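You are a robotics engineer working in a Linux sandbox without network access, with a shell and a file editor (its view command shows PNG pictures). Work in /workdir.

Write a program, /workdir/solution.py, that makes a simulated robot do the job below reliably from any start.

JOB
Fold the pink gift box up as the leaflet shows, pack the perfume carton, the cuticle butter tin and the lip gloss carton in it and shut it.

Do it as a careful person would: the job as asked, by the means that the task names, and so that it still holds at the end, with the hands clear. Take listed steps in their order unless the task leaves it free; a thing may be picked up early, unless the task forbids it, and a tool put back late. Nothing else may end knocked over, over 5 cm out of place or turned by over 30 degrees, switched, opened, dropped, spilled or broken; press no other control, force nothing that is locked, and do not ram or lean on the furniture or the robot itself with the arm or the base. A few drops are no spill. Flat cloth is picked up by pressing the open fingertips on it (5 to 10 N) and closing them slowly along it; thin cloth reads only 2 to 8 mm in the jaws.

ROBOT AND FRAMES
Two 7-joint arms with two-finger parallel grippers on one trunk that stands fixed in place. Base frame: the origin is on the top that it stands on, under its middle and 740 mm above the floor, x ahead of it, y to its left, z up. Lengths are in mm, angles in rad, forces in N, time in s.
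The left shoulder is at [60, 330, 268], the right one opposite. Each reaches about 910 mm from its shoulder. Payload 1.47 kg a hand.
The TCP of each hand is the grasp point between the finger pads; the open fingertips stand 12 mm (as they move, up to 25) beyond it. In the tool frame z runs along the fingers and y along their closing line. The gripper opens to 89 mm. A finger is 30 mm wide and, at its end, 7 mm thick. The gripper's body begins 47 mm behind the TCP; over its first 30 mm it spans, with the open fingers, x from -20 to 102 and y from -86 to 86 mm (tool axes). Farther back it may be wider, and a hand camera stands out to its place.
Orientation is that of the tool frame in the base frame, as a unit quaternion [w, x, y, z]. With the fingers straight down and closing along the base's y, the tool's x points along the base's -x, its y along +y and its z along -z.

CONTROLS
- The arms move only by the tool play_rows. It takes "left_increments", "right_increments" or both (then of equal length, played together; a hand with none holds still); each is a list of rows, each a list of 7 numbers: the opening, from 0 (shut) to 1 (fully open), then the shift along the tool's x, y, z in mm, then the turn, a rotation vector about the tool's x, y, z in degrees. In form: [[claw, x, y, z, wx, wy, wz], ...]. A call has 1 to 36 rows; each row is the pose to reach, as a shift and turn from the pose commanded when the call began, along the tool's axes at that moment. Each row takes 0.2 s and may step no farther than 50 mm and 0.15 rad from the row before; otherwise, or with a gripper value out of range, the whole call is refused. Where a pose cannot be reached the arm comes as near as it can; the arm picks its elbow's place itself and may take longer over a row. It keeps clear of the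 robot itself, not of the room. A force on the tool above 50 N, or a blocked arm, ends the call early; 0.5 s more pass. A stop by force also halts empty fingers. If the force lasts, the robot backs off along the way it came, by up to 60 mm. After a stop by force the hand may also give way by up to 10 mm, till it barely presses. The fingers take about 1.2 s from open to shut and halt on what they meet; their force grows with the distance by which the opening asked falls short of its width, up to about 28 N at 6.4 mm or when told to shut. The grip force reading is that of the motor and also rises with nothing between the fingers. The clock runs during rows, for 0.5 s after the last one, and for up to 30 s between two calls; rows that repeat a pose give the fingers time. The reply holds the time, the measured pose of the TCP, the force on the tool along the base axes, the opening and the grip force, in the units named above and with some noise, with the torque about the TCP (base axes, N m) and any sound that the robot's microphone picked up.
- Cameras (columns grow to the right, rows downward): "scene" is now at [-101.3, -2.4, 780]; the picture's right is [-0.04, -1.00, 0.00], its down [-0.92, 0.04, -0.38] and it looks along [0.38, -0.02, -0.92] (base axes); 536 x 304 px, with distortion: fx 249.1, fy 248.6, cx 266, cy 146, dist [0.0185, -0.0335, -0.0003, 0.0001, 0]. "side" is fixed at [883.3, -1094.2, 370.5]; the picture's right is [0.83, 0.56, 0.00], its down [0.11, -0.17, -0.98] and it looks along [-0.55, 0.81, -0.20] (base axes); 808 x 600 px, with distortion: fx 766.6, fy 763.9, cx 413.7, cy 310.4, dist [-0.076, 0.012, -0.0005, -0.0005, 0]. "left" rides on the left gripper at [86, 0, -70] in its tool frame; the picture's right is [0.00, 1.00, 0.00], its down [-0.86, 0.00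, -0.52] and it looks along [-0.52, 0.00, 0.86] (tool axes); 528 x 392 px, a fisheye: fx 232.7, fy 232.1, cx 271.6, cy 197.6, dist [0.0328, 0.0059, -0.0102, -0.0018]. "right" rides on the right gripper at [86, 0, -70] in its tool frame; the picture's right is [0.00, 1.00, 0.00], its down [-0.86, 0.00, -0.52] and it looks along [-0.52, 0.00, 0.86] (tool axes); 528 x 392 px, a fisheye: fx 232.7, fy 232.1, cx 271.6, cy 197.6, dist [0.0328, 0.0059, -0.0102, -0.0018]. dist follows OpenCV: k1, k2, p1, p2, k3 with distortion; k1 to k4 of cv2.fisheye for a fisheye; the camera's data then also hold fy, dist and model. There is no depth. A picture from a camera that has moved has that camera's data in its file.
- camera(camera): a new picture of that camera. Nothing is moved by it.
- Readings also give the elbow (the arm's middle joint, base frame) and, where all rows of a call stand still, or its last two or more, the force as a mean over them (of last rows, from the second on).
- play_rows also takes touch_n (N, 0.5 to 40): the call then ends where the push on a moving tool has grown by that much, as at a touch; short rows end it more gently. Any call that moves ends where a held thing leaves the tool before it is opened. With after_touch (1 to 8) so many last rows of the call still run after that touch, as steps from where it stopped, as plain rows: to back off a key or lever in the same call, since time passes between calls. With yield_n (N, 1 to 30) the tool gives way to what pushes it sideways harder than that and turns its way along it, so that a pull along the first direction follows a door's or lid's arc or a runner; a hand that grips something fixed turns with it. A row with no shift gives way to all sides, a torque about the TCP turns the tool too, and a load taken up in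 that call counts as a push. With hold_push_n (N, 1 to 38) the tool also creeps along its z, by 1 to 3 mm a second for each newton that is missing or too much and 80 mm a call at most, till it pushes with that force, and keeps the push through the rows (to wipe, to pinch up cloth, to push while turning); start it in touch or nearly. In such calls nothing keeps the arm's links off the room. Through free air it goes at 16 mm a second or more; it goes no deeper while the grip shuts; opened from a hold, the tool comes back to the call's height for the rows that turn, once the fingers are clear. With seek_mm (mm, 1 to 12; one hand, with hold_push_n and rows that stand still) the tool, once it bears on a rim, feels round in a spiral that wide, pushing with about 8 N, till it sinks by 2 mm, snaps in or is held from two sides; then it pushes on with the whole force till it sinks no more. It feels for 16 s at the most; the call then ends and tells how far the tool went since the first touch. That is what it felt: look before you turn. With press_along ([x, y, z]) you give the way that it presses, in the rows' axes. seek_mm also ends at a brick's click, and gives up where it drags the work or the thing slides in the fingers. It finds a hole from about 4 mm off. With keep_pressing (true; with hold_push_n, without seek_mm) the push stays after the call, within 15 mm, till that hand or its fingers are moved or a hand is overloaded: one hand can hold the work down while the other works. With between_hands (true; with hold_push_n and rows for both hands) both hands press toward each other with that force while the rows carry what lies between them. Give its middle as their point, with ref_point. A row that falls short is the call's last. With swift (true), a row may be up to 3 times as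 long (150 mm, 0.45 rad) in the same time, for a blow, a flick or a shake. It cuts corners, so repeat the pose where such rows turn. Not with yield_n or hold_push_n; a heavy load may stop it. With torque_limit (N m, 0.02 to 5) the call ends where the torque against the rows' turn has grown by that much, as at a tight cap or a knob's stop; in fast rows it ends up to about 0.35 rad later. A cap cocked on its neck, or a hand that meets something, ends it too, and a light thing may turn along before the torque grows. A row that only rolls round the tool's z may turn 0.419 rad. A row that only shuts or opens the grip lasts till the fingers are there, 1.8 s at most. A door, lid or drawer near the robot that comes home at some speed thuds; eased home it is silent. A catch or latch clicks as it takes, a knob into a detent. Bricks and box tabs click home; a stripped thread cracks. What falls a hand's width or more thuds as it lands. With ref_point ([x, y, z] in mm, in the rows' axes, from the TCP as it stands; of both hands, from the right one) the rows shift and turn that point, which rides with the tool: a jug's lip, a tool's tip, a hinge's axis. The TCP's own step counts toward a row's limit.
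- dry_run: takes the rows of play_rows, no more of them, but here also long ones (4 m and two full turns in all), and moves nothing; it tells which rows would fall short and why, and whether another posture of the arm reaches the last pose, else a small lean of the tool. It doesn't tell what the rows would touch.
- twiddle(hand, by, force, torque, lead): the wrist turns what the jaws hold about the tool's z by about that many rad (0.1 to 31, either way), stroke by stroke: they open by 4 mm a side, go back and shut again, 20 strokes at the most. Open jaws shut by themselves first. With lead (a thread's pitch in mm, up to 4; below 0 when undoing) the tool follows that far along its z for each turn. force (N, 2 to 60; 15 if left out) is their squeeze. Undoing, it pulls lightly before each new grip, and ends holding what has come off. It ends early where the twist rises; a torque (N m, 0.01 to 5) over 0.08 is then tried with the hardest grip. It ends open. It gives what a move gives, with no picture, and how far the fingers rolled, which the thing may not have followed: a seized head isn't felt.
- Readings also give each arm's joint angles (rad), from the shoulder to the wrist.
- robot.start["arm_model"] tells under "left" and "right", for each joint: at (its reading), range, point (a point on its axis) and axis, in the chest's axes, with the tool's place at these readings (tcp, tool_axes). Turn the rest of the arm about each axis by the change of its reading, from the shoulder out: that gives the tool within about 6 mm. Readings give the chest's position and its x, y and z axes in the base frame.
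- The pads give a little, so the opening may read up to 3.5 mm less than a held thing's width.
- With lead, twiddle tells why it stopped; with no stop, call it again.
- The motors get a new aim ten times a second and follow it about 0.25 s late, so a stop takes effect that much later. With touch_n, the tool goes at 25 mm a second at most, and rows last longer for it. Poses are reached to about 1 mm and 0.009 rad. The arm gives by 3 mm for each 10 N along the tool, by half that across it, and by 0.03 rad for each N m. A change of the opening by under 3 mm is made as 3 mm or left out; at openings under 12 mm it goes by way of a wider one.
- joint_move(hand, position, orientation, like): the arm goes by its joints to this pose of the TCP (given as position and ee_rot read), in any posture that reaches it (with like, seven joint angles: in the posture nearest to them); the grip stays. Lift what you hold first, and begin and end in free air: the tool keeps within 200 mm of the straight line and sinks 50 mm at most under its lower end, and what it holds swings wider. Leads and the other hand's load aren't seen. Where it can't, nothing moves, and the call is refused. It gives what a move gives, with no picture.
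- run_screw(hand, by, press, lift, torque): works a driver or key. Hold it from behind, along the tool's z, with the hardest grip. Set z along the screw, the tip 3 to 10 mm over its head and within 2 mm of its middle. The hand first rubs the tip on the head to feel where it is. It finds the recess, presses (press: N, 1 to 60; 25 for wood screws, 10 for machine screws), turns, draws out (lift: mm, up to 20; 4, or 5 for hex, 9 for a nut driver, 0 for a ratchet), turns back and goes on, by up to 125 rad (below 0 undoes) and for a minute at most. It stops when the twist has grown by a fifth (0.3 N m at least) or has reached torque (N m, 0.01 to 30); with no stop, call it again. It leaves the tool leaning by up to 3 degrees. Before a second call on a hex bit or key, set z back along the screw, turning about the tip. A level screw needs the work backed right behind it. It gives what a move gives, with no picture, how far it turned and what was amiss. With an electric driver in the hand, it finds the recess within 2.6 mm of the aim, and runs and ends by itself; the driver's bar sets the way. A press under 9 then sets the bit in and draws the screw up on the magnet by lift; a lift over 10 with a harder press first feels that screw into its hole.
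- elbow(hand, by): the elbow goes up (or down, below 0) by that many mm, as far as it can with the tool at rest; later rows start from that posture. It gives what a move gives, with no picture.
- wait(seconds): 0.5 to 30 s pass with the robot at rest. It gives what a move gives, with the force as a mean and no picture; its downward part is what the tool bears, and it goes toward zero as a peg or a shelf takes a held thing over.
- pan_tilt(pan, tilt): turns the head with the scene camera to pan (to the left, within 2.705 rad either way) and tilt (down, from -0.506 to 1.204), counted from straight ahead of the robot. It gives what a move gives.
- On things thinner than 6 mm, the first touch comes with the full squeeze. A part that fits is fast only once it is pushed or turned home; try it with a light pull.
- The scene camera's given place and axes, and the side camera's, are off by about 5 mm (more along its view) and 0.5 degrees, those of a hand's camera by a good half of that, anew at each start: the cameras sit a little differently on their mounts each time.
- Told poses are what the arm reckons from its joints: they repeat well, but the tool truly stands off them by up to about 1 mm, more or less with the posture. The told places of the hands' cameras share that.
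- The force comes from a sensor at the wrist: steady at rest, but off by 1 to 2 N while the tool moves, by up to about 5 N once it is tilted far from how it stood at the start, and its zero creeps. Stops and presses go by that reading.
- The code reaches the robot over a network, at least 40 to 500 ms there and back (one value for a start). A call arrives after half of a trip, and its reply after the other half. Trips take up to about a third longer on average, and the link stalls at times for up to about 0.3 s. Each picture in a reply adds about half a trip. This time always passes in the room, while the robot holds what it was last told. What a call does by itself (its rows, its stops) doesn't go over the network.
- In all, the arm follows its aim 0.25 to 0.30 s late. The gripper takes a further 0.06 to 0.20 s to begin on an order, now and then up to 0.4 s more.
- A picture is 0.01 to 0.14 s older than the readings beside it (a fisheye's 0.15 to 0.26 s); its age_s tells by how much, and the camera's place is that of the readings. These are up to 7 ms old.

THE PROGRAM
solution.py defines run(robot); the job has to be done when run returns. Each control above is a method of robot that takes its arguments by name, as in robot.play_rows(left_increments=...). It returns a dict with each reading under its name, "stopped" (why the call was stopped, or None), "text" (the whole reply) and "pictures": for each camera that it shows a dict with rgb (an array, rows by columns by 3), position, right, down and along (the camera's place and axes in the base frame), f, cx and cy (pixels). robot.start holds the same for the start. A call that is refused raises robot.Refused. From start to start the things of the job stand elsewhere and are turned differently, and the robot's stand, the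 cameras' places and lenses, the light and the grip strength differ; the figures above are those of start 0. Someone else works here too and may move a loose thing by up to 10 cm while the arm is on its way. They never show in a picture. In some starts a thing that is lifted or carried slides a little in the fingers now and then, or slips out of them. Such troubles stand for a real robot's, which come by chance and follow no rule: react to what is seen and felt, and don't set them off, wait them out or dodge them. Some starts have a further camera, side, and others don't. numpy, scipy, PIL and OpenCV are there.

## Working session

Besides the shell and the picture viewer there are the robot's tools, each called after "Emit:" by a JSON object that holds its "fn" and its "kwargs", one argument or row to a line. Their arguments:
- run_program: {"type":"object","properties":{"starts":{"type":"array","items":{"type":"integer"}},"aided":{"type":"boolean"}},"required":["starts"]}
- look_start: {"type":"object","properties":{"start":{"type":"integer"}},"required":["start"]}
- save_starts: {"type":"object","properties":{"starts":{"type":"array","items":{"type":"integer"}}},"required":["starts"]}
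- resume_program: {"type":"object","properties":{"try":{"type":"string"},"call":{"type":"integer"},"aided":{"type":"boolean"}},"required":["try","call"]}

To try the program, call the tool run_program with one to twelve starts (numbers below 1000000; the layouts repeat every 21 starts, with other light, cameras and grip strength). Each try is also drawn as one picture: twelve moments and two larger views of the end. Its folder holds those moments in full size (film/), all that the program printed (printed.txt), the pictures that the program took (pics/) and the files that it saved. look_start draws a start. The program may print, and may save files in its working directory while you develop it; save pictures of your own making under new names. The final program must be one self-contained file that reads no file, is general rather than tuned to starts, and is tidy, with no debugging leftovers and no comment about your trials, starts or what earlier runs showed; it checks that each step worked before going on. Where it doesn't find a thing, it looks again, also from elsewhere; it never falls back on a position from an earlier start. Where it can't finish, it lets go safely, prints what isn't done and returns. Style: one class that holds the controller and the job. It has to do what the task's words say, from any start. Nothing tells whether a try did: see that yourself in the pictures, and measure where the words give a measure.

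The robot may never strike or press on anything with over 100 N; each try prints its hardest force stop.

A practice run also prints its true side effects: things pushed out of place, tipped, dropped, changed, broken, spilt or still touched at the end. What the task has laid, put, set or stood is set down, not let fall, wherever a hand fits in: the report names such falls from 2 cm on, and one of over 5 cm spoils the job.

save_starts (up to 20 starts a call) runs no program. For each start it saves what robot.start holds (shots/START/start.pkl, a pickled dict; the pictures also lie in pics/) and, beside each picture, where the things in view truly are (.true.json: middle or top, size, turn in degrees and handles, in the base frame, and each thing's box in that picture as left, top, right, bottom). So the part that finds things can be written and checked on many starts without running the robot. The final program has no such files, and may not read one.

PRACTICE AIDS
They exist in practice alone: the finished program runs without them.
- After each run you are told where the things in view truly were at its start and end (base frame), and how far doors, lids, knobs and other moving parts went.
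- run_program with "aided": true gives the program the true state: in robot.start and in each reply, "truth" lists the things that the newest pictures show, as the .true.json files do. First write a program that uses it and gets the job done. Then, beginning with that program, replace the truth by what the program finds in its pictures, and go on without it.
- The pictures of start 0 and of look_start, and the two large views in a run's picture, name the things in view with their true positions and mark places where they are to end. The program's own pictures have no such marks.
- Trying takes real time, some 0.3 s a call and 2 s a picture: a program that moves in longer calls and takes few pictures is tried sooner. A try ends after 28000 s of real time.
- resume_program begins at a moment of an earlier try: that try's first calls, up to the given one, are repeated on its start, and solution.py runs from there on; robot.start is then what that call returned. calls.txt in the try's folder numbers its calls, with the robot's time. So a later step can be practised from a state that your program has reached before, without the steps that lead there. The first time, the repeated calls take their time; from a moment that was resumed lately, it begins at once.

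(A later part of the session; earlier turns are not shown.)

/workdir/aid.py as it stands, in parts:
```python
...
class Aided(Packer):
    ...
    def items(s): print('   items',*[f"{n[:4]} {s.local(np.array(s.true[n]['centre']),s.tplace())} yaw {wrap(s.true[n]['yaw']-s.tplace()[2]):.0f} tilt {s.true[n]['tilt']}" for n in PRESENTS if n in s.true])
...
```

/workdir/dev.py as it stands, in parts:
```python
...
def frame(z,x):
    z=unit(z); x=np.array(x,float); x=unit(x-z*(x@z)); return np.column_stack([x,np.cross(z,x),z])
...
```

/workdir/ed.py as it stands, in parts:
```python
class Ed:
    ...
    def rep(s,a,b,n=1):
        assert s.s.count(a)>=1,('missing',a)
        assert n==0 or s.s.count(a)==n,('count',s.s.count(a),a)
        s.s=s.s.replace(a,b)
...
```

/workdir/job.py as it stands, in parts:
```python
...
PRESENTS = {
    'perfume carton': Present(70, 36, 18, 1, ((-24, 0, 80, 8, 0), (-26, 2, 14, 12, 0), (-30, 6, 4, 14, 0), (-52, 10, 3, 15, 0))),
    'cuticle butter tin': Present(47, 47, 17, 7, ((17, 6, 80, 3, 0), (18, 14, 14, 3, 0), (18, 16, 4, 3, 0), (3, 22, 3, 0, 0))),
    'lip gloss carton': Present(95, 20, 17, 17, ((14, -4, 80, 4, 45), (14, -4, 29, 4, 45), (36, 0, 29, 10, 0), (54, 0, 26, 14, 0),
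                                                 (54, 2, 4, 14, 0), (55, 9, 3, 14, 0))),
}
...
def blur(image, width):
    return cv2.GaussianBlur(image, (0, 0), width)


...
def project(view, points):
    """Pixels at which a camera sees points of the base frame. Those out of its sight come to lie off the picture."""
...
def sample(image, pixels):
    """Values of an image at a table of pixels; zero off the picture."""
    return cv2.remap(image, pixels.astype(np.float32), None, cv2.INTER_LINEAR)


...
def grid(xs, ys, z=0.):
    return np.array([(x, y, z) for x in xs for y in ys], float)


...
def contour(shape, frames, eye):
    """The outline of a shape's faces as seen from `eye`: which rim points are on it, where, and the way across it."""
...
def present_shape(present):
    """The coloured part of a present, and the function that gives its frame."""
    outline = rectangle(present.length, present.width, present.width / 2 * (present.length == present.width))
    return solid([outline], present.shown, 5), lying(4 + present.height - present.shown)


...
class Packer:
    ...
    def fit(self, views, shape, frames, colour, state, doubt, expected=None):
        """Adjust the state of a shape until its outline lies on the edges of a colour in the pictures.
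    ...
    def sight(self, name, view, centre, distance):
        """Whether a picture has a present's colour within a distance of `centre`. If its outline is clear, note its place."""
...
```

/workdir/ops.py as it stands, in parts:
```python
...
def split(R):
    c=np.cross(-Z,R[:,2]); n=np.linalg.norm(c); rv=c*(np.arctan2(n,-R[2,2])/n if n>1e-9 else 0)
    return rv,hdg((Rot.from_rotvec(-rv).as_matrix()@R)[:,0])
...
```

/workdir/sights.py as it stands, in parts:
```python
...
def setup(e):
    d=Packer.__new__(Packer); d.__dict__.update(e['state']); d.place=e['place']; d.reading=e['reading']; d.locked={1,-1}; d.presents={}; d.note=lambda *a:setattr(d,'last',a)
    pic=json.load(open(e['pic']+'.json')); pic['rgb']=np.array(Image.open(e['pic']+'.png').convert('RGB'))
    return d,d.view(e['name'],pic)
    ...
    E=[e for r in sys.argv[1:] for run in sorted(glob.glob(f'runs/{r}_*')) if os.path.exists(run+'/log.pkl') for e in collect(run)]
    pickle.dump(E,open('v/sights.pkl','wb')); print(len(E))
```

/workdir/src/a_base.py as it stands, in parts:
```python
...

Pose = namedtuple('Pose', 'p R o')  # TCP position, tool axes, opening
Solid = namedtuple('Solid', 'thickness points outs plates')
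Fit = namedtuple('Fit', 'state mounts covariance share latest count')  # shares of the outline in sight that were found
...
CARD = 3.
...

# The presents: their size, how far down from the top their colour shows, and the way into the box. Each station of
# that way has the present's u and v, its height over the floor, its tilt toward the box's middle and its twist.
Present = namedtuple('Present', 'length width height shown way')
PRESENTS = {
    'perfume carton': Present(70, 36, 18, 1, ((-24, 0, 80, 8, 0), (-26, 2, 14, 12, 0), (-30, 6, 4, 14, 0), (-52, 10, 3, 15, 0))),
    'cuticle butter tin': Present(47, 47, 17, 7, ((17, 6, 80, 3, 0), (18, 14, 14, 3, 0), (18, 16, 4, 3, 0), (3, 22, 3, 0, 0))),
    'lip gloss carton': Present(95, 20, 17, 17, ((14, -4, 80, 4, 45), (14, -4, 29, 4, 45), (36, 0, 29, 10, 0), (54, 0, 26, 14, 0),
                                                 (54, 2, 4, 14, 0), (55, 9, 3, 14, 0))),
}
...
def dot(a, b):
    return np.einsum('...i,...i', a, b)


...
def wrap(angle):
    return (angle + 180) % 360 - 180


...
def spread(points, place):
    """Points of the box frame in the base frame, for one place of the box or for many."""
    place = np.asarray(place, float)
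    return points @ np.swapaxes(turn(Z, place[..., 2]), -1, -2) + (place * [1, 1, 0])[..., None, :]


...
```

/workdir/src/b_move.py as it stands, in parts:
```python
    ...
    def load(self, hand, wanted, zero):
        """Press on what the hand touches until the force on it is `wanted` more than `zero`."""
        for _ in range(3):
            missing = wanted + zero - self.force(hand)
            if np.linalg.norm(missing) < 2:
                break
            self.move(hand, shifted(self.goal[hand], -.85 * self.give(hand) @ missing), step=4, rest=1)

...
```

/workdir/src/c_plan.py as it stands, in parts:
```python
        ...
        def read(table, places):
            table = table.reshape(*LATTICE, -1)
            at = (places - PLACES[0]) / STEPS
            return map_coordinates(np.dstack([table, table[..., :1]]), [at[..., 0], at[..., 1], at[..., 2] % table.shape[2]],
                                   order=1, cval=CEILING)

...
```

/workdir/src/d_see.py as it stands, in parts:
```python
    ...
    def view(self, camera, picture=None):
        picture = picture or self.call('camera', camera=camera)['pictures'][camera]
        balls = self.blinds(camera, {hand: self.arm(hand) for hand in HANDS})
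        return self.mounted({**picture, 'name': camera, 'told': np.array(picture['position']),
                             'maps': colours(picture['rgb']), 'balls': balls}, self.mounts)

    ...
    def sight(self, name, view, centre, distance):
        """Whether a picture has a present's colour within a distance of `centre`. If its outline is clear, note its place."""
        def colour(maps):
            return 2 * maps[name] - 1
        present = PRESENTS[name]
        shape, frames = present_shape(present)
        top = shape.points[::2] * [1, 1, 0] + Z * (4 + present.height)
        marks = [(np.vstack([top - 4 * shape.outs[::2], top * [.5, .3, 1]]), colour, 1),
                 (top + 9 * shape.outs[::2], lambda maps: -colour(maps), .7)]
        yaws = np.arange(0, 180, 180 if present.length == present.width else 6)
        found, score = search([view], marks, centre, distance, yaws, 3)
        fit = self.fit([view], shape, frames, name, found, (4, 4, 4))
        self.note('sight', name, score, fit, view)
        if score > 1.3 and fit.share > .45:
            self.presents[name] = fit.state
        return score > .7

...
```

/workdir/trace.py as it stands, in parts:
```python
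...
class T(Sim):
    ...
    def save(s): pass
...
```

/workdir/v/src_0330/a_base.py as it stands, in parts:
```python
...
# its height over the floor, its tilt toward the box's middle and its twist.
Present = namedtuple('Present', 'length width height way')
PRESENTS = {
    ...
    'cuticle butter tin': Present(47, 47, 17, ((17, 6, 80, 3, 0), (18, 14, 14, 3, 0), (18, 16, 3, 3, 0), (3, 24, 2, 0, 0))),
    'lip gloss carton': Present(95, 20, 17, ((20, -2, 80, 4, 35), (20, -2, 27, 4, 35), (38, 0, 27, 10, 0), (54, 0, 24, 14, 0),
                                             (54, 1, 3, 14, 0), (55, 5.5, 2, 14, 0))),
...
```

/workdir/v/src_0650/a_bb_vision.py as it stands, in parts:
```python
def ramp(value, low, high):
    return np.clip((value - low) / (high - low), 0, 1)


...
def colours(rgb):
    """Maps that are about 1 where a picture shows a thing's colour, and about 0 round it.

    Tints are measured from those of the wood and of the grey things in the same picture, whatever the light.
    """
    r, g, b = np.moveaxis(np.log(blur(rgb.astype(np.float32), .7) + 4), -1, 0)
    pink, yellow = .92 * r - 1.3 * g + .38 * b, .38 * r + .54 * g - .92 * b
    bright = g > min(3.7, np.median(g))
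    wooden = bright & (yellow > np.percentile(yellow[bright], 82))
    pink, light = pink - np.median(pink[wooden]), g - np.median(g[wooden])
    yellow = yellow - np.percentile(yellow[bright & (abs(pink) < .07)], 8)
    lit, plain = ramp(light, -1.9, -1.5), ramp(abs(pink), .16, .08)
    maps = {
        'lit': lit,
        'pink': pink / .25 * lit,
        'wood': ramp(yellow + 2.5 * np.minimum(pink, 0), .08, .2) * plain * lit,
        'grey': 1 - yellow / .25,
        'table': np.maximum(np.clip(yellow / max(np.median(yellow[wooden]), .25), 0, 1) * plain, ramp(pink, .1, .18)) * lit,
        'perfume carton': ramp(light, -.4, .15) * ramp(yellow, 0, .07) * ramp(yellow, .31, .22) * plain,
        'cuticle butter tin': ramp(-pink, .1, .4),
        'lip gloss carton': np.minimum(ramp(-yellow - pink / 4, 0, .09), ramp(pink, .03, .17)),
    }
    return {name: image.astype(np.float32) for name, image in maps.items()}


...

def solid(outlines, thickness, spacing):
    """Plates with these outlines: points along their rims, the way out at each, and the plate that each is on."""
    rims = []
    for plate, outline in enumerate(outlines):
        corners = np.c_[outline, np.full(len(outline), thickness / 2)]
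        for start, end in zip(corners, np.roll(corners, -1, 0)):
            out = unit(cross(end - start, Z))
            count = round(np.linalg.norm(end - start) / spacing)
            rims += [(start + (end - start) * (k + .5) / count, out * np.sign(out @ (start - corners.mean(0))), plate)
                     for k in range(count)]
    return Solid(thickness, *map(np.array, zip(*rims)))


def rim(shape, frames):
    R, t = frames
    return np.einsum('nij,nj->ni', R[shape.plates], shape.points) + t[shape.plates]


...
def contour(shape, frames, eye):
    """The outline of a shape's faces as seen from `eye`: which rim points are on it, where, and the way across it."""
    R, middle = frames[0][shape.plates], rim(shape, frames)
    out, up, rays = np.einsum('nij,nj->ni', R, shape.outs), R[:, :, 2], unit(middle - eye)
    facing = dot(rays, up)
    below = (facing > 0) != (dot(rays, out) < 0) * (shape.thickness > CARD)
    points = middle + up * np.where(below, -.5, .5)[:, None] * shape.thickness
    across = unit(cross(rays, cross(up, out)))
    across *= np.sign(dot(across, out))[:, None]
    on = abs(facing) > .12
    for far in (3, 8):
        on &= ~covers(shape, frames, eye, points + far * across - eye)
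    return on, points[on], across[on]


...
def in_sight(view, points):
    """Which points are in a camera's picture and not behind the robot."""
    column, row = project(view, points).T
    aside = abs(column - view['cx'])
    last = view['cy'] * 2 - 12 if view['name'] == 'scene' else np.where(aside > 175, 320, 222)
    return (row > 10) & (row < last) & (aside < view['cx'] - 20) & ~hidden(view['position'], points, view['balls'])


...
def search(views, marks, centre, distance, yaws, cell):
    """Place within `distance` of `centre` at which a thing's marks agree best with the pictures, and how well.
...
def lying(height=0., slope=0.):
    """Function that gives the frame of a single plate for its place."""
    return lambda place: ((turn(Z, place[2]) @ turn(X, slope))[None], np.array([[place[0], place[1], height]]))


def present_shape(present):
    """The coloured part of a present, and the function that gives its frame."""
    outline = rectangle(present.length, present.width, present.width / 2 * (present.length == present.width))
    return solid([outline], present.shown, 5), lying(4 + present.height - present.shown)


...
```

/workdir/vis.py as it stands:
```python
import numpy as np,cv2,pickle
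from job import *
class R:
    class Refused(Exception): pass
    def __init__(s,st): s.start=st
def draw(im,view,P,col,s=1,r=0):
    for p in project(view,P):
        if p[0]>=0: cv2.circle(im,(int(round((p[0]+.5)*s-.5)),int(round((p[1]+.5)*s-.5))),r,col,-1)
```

View /workdir/v/t.png

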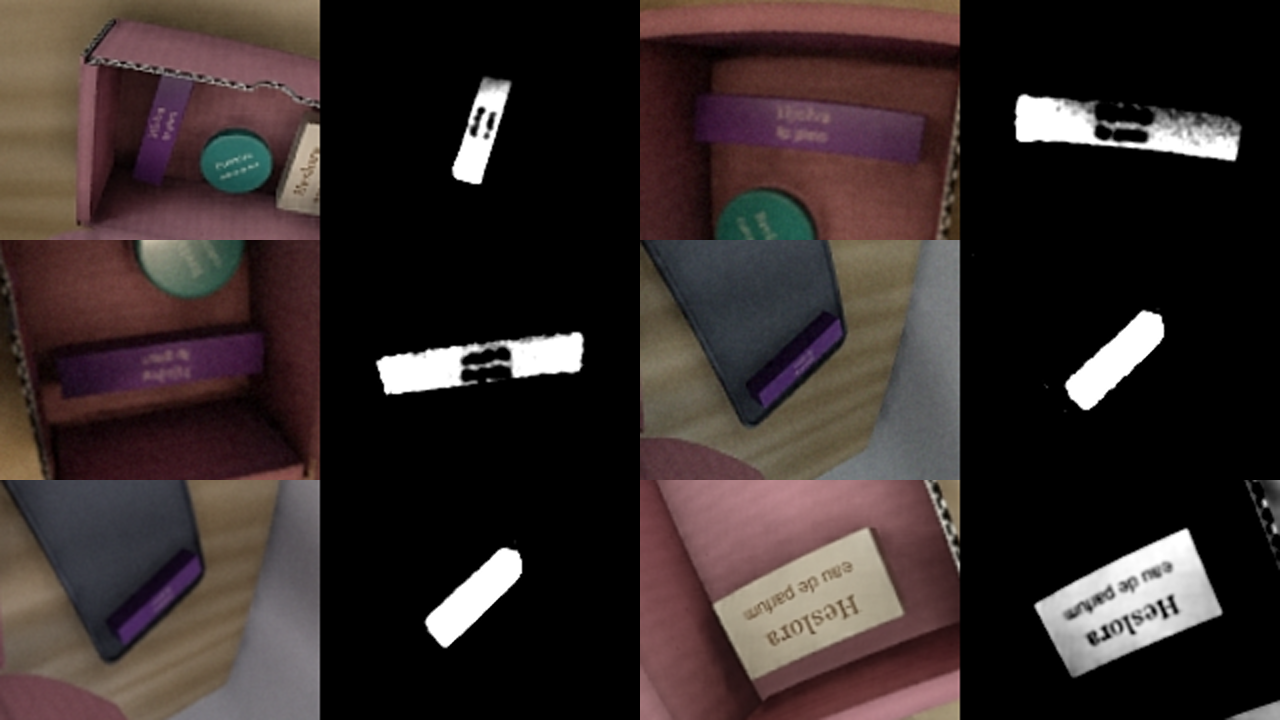

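```bash
cd /workdir; export OMP_NUM_THREADS=1; python - <<'EOF'
from ed import Ed
with Ed('src/a_bb_vision.py') as rep:
    rep('''    return {name: image.astype(np.float32) for name, image in maps.items()}
''','''    maps = {name: image.astype(np.float32) for name, image in maps.items()}
    for name in PRESENTS:  # Their lettering is painted over.
        maps[name] = cv2.morphologyEx(maps[name], cv2.MORPH_CLOSE, cv2.getStructuringElement(cv2.MORPH_ELLIPSE, (11, 11)))
    return maps
''')
EOF
python build.py; python sights.py 079 078; cat > t2.py <<'EOF'
from sights import *
np.set_printoptions(precision=1,suppress=True)
E=pickle.load(open('v/sights.pkl','rb')); rng=np.random.default_rng(0); R=[]
for e in E:
    d,v=setup(e)
    for name,t in e['true'].items():
        single=len(e['true'])==1
        d.sight(name,v,t[:3]+rng.uniform(-1,1,3)*(5 if single else 100),15 if single else 220); _,_,sc,fit,_=d.last
        err=np.r_[fit.state[:2]-t[:2],wrap(2*(fit.state[2]-t[2]))/2*(name[0]!='c')]
        R.append((name[0],sc,fit.share,fit.count,np.hypot(*err[:2]),err[2],t[5],e['run'][-2:],e['n'],in_sight(v,np.r_[t[:2],20][None])[0],*e['old'][name][:2]))
pickle.dump(R,open('v/R.pkl','wb'))
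for k in 'pcl':
    r=[x for x in R if x[0]==k]; good=[x for x in r if x[4]<4]; print(k,len(r),'good',len(good))
    print(' weakest good:',*['%.2f/%.2f/%d(%s:%d)'%(x[1],x[2],x[3],x[7],x[8]) for x in sorted(good,key=lambda x:x[2])[:8]])
    print(' weakest good:',*['%.2f/%.2f/%d(%s:%d)'%(x[1],x[2],x[3],x[7],x[8]) for x in sorted(good,key=lambda x:x[1])[:8]])
    print(' strongest bad:',*['%.2f/%.2f/%d e%.0f(%s:%d)'%(x[1],x[2],x[3],x[4],x[7],x[8]) for x in sorted([x for x in r if x[4]>=4],key=lambda x:-x[2])[:10]])
EOF
time python t2.py
```

```text
120
p 106 good 62
 weakest good: 1.51/0.00/0(45:746) 1.36/0.00/0(51:568) 1.01/0.00/0(51:570) 0.79/0.59/42(52:699) 1.28/0.70/42(51:543) 1.32/0.71/27(45:732) 1.35/0.71/34(52:709) 1.22/0.72/42(42:606)
 weakest good: 0.79/0.59/42(52:699) 1.01/0.00/0(51:570) 1.03/0.85/22(52:706) 1.03/0.80/36(51:623) 1.19/0.74/42(44:688) 1.20/0.89/42(51:547) 1.22/0.72/42(21:602) 1.22/0.72/42(42:606)
 strongest bad: 1.37/0.75/28 e5(51:550) 1.61/0.74/42 e9(42:573) 1.51/0.72/42 e8(44:629) 1.49/0.72/42 e6(45:716) 1.58/0.72/42 e12(47:548) 1.50/0.71/34 e13(44:704) 1.01/0.62/33 e193(58:713) 1.07/0.50/28 e267(45:740) 1.13/0.50/42 e244(54:667) 1.08/0.48/42 e127(47:642)
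c 105 good 72
 weakest good: 0.68/0.00/0(45:740) 1.70/0.00/0(47:642) 1.61/0.00/0(54:678) 1.67/0.00/0(58:713) 0.14/0.36/32(21:626) 0.44/0.50/4(52:706) 1.51/0.53/32(44:625) 1.70/0.61/27(58:671)
 weakest good: 0.14/0.36/32(21:626) 0.44/0.50/4(52:706) 0.68/0.00/0(45:740) 0.74/0.81/32(51:633) 0.86/0.72/32(21:621) 0.90/0.89/32(47:623) 1.06/0.86/32(21:581) 1.10/0.75/32(21:560)
 strongest bad: 1.36/0.89/32 e4(58:698) 0.57/0.50/12 e12(21:577) 1.60/0.00/0 e5(42:589) 0.22/0.00/8 e227(44:647) 0.22/0.00/0 e125(45:700) 1.08/0.00/0 e7(45:746) 1.36/0.00/0 e5(47:568) 0.12/0.00/11 e317(47:617) 0.22/0.00/1 e42(47:629) 0.22/0.00/0 e127(47:632)
l 103 good 50
 weakest good: 1.42/0.46/46(51:633) 1.70/0.48/46(52:677) 1.19/0.50/46(51:623) 1.70/0.52/46(47:593) 1.67/0.52/46(52:699) 1.68/0.54/46(51:644) 1.70/0.54/46(52:703) 1.19/0.56/46(44:670)
 weakest good: 1.11/0.80/46(21:621) 1.11/0.89/34(51:553) 1.12/0.86/40(45:716) 1.12/0.78/46(45:723) 1.14/0.82/46(45:720) 1.15/0.78/46(45:726) 1.15/0.83/26(45:743) 1.15/0.88/46(58:698)
 strongest bad: 1.58/0.85/23 e8(52:709) 1.59/0.84/39 e13(44:647) 1.51/0.79/39 e6(58:717) 1.29/0.75/36 e15(54:617) 1.15/0.62/46 e22(54:647) 1.12/0.60/6 e5(58:706) 1.20/0.50/46 e25(58:671) 1.18/0.48/40 e22(45:736) 0.82/0.45/34 e23(52:692) 1.16/0.42/44 e31(47:588)
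real	0m14.571s
user	0m13.634s
sys	0m0.739s
```

```bash
cd /workdir; export OMP_NUM_THREADS=1; cat > t.py <<'EOF'
from sights import *
from vis import draw
E=pickle.load(open('v/sights.pkl','rb'))
ims=[]
for a in sys.argv[1:]:
    nm,s,n=a.split(':'); n=int(n)
    e=[e for e in E if e['run'].endswith(str(s)) and e['n']==n][0]; d,v=setup(e); name=[k for k in PRESENTS if k[0]==nm][0]
    t=e['true'][name]; d.sight(name,v,t[:3],220); fit=d.last[3]; shape,frames=present_shape(PRESENTS[name])
    a=cv2.resize(v['rgb'],None,fx=2,fy=2,interpolation=cv2.INTER_CUBIC); b=cv2.resize(np.repeat((v['maps'][name][...,None]*200).astype(np.uint8),3,2),None,fx=2,fy=2)
    draw(b,v,contour(shape,frames(t[:3]),v['position'])[1],(0,255,0),2,1); draw(b,v,contour(shape,frames(fit.state),v['position'])[1],(255,0,0),2,1)
    c=project(v,np.r_[t[:2],20][None])[0].astype(int)*2; x,y=np.clip(c[0]-105,0,1056-210),np.clip(c[1]-100,0,784-200)
    ims.append(np.hstack([a[y:y+200,x:x+210],b[y:y+200,x:x+210]]))
ims+=[0*ims[0]]*(-len(ims)%3)
Image.fromarray(np.vstack([np.hstack(ims[k:k+3]) for k in range(0,len(ims),3)])).save('v/t.png')
EOF
python t.py p:42:573 p:47:548 p:44:704 l:52:709 l:44:647 l:54:617 l:54:647 l:58:671 l:47:588 l:51:633 l:52:677 c:21:626
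```

```text
(no output)
```

View /workdir/v/t.png

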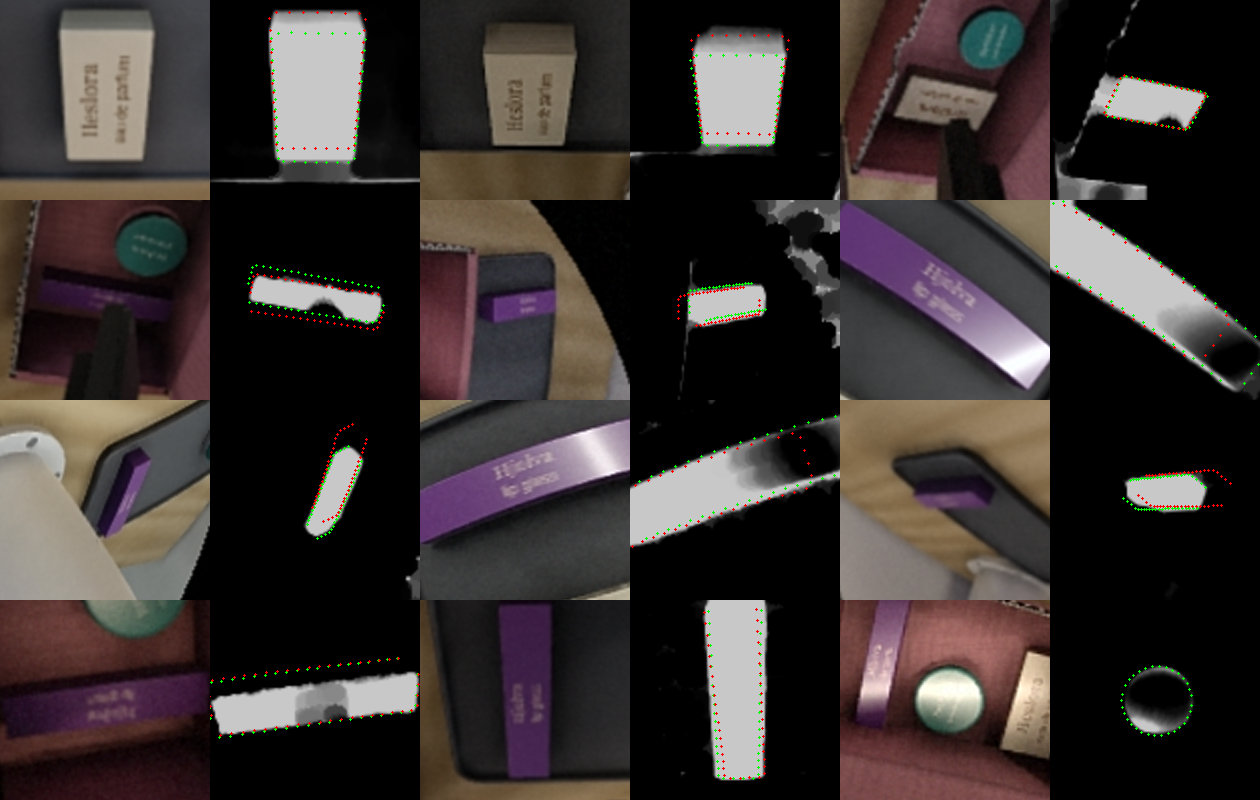

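```bash
cd /workdir; export OMP_NUM_THREADS=1; python - <<'EOF'
import json,glob
seen=set()
for f in glob.glob('shots/*/pics/*.true.json'):
    for t in json.load(open(f))['things']:
        if t['name'] in('perfume carton','cuticle butter tin','lip gloss carton') and (t['name'],str(t.get('size'))) not in seen: seen.add((t['name'],str(t.get('size')))); print(t)
from sights import *
np.set_printoptions(precision=2,suppress=True,linewidth=200)
E=pickle.load(open('v/sights.pkl','rb'))
for a in 'l:54:617 l:58:671 c:21:626 c:51:633'.split():
    nm,s,n=a.split(':'); n=int(n)
    e=[e for e in E if e['run'].endswith(str(s)) and e['n']==n][0]; d,v=setup(e); name=[k for k in PRESENTS if k[0]==nm][0]; t=e['true'][name]
    P=spread(grid(np.linspace(-.48,.48,9)*PRESENTS[name].length,[0],21),t[:3]); px=project(v,P[None])
    r, g, b = np.moveaxis(np.log(blur(v['rgb'].astype(np.float32), .7) + 4), -1, 0)
    pink, yellow = .92 * r - 1.3 * g + .38 * b, .38 * r + .54 * g - .92 * b
    bright = g > min(3.7, np.median(g)); wooden = bright & (yellow > np.percentile(yellow[bright], 82))
    pink, light = pink - np.median(pink[wooden]), g - np.median(g[wooden]); y0=np.percentile(yellow[bright & (abs(pink) < .07)], 8); yellow = yellow - y0
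    print(a,'grey yellow',y0,'wood',np.exp(np.median(g[wooden]))); 
    for k,m in dict(pink=pink,yellow=yellow,light=light).items(): print('  ',k,sample(m.astype(np.float32),px)[0])
    print('  ',sample(v['rgb'],px)[0].tolist())
EOF
```

```text
{'name': 'perfume carton', 'centre': [205.0, -554.0, 13.0], 'size': [70.0, 36.0, 18.0], 'yaw': 116.0, 'tilt': 0, 'foot_top_z': [4.0, 22.0]}
{'name': 'cuticle butter tin', 'centre': [277.0, -519.0, 13.0], 'size': [47.0, 47.0, 17.0], 'yaw': 116.0, 'tilt': 0, 'foot_top_z': [4.0, 21.0], 'box': [408, 298, 434, 315]}
{'name': 'lip gloss carton', 'centre': [142.0, -585.0, 13.0], 'size': [95.0, 20.0, 17.0], 'yaw': 116.0, 'tilt': 0, 'foot_top_z': [4.0, 21.0]}
l:54:617 grey yellow -0.025667649 wood 99.727295
   pink [0.79 0.78 0.73 0.58 0.42 0.29 0.17 0.07 0.08]
   yellow [-0.44 -0.44 -0.41 -0.31 -0.21 -0.14 -0.08 -0.02 -0.02]
   light [-0.55 -0.53 -0.49 -0.33 -0.09  0.16  0.42  0.74  0.72]
   [[97, 54, 118], [97, 55, 117], [97, 57, 116], [101, 65, 116], [115, 84, 127], [139, 113, 149], [167, 149, 175], [214, 205, 219], [218, 208, 223]]
l:58:671 grey yellow -0.020346098 wood 109.45294
   pink [0.7  0.74 0.67 0.5  0.33 0.19 0.06 0.13 0.27]
   yellow [-0.38 -0.39 -0.35 -0.25 -0.15 -0.07  0.01 -0.03 -0.12]
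   light [-0.6  -0.57 -0.5  -0.3  -0.05  0.24  0.65  0.41  0.1 ]
   [[96, 57, 113], [102, 59, 117], [103, 62, 117], [110, 74, 120], [125, 97, 131], [155, 134, 158], [217, 207, 213], [177, 161, 177], [143, 117, 149]]
c:21:626 grey yellow 0.12912641 wood 118.56543
   pink [-0.14 -0.47 -0.22 -0.13 -0.09 -0.07 -0.07 -0.08 -0.23]
   yellow [ 0.03 -0.13 -0.06 -0.04 -0.04 -0.06 -0.09 -0.04 -0.08]
   light [-1.39 -0.3   0.01  0.31  0.55  0.76  0.78  0.66  0.29]
   [[22, 23, 18], [55, 84, 72], [101, 116, 102], [150, 156, 138], [200, 201, 182], [253, 251, 234], [254, 255, 243], [225, 224, 202], [137, 160, 143]]
c:51:633 grey yellow 0.0022598263 wood 89.75537
   pink [-0.51 -0.44 -0.3  -0.2  -0.14 -0.05 -0.05 -0.13  0.2 ]
   yellow [-0.01  0.02  0.08  0.1   0.12  0.13  0.13  0.11  0.17]
   light [-0.09  0.06  0.13  0.22  0.36  0.68  0.72  0.37 -0.96]
   [[49, 79, 66], [63, 91, 76], [79, 97, 81], [98, 108, 93], [120, 124, 107], [185, 175, 155], [191, 179, 159], [124, 127, 110], [45, 30, 29]]
```

```bash
cd /workdir; export OMP_NUM_THREADS=1; python - <<'EOF'
from ed import Ed
with Ed('src/a_bb_vision.py') as rep:
    rep('''    for name in PRESENTS:  # Their lettering is painted over.
''','''    for name, tinge in (('cuticle butter tin', ramp(-pink, .01, .05)), ('lip gloss carton', ramp(yellow, .08, .03) * ramp(pink, -.02, .03))):
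        glare = ramp(light, -.2, .1) * tinge * cv2.dilate(ramp(blur(maps[name], 1.5), .7, 1), np.ones((71, 71)))
        maps[name] = np.maximum(maps[name], .9 * glare, dtype=np.float32)
    for name in PRESENTS:  # Their lettering is painted over.
''')
    rep('''    below = (facing > 0) != (dot(rays, out) < 0) * (shape.thickness > CARD)
    points''','''    flank = (dot(rays, out) < 0) * (shape.thickness > CARD)
    below = (facing > 0) != flank
    points''')
    rep('''    on = abs(facing) > .12
''','''    on = (abs(facing) > .12) & ~(flank & shape.shaded)
''')
    rep('''def solid(outlines, thickness, spacing):''','''def solid(outlines, thickness, spacing, shaded=False):''')
    rep('''    return Solid(thickness, *map''','''    return Solid(thickness, shaded, *map''')
    rep('''    """The coloured part of a present, and the function that gives its frame."""''','''    """The shape of a present, and the function that gives its frame."""''')
    rep('''    return solid([outline], present.shown, 5), lying(4 + present.height - present.shown)''','''    return solid([outline], present.height, 5, shaded=True), lying(4)''')
with Ed('src/a_base.py') as rep:
    rep("Solid = namedtuple('Solid', 'thickness points outs plates')","Solid = namedtuple('Solid', 'thickness shaded points outs plates')  # Shaded flanks may show any colour.")
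    rep('''# The presents: their size, how far down from the top their colour shows, and the way into the box. Each station of
# that way has the present's u and v, its height over the floor, its tilt toward the box's middle and its twist.''',
'''# The presents: their size and their way into the box. Each station of that way has the present's u and v, its height
# over the floor, its tilt toward the box's middle and its twist.''')
    rep("'length width height shown way'","'length width height way'")
    rep("Present(70, 36, 18, 1, ","Present(70, 36, 18, ")
    rep("Present(47, 47, 17, 7, ","Present(47, 47, 17, ")
    rep("Present(95, 20, 17, 17, (","Present(95, 20, 17, (")
    rep("                                                 (54, 2, 4","                                             (54, 2, 4")
with Ed('src/d_see.py') as rep:
    rep('''        marks = [(np.vstack([top - 4 * shape.outs[::2], top * [.5, .3, 1]]), colour, 1),
                 (top + 9 * shape.outs[::2], lambda maps: -colour(maps), .7)]
        yaws = np.arange(0, 180, 180 if present.length == present.width else 6)
        found, score = search([view], marks, centre, distance, yaws, 3)
        fit = self.fit([view], shape, frames, name, found, (4, 4, 4))
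''','''        marks = [(np.vstack([top - 3 * shape.outs[::2], top * [.5, .3, 1]]), colour, 1)]
        yaws = np.arange(0, 180, 180 if present.length == present.width else 6)
        rough, _ = search([view], marks + [(top + 9 * shape.outs[::2], lambda maps: -colour(maps), .7)], centre, distance, yaws, 3)
        # Only where its flank is turned away is the outline that of the top, with no more of the colour beyond.
        away = dot(rim(shape, frames(rough)) - view['position'], spread(shape.outs, rough * Z))[::2] > 0
        marks.append(((top + 4 * shape.outs[::2])[away], lambda maps: -colour(maps), .7))
        found, score = search([view], marks, rough, 30, rough[2] + np.arange(-15, 16, 3) * (len(yaws) > 1), 2)
        fit = self.fit([view], shape, frames, name, found, (4, 4, 4))
''')
EOF
python build.py; python t2.py
```

```text
p 106 good 59
 weakest good: 1.43/0.00/0(45:746) 1.32/0.00/0(51:568) 1.00/0.00/0(51:570) 0.42/0.43/3(52:692) 1.23/0.44/21(21:602) 1.25/0.48/21(21:621) 0.93/0.54/20(51:623) 1.43/0.55/7(45:732)
 weakest good: 0.42/0.43/3(52:692) 0.93/0.54/20(51:623) 1.00/0.00/0(51:570) 1.15/0.66/28(51:547) 1.16/0.72/21(44:688) 1.23/0.44/21(21:602) 1.25/0.48/21(21:621) 1.25/0.77/35(51:543)
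 strongest bad: 1.57/0.80/21 e4(42:589) 1.06/0.80/16 e196(58:713) 1.54/0.79/35 e16(54:622) 1.34/0.77/18 e4(51:550) 1.24/0.76/17 e235(58:702) 1.45/0.72/35 e5(44:629) 1.39/0.72/35 e15(45:682) 1.25/0.68/18 e119(51:597) 1.33/0.68/21 e209(58:722) 1.28/0.60/21 e243(54:667)
c 105 good 73
 weakest good: 1.60/0.00/0(42:589) 1.70/0.00/0(45:723) 1.69/0.00/0(47:642) 1.54/0.00/0(54:667) 1.68/0.00/0(54:678) 1.56/0.00/0(58:713) 0.27/0.54/9(51:639) 1.19/0.67/8(51:543)
 weakest good: 0.27/0.54/9(51:639) 1.16/0.82/18(21:626) 1.19/0.67/8(51:543) 1.29/0.75/16(51:629) 1.38/0.82/18(21:621) 1.39/0.83/20(52:699) 1.41/0.83/20(52:703) 1.41/0.82/18(52:659)
 strongest bad: 1.07/0.60/16 e5(44:625) 0.40/0.10/6 e19(21:577) 0.09/0.00/0 e258(44:647) 0.08/0.00/0 e125(45:700) 0.73/0.00/0 e6(45:740) 0.98/0.00/0 e9(45:746) 1.54/0.00/0 e7(47:568) 0.08/0.00/0 e330(47:617) 0.09/0.00/0 e70(47:629) 0.03/0.00/0 e158(47:632)
l 103 good 47
 weakest good: 1.41/0.00/0(52:709) 1.61/0.00/0(58:722) 1.68/0.48/42(47:593) 1.68/0.50/42(52:677) 1.67/0.59/42(51:601) 1.70/0.61/29(54:667) 1.68/0.74/27(47:541) 1.57/0.74/27(51:524)
 weakest good: 1.29/0.85/23(47:611) 1.30/0.77/18(51:636) 1.32/0.85/23(51:623) 1.37/0.81/17(42:570) 1.41/0.00/0(52:709) 1.42/0.78/23(51:633) 1.44/0.80/42(44:670) 1.46/0.86/38(47:609)
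 strongest bad: 1.70/0.85/23 e4(42:610) 1.66/0.85/23 e5(44:666) 1.66/0.85/23 e7(45:678) 1.66/0.85/23 e6(45:720) 1.67/0.85/23 e5(45:726) 1.69/0.85/23 e4(52:621) 1.70/0.85/23 e5(52:655) 1.55/0.84/21 e7(44:647) 1.56/0.81/23 e6(54:647) 1.62/0.81/27 e5(45:723)
```

```bash
cd /workdir; export OMP_NUM_THREADS=1; sed -i 's/t=e\[.true.\]\[name\]; d.sight(name,v,t\[:3\],220)/t=e["true"][name]; d.sight(name,v,e["centre"][name],220 if len(e["true"])>1 else 15)/; s/c=project(v,np.r_\[t\[:2\],20\]/c=project(v,np.r_[fit.state[:2],20]/' t.py; python - <<'EOF'
import pickle,numpy as np
s=open('sights.py').read().replace("    pickle.dump(E,","    rng=np.random.default_rng(0)\n    for e in E: e['centre']={n:t[:3]+rng.uniform(-1,1,3)*(5 if len(e['true'])==1 else 100) for n,t in e['true'].items()}\n    pickle.dump(E,"); open('sights.py','w').write(s)
s=open('t2.py').read().replace("t[:3]+rng.uniform(-1,1,3)*(5 if single else 100)","e['centre'][name]"); open('t2.py','w').write(s)
EOF
python sights.py 079 078; python t.py p:58:713 p:54:622 p:58:702 p:45:682 p:51:597 p:58:722 p:54:667 p:21:602 l:45:678 l:45:720 l:52:677 l:47:593
```

```text
120
```

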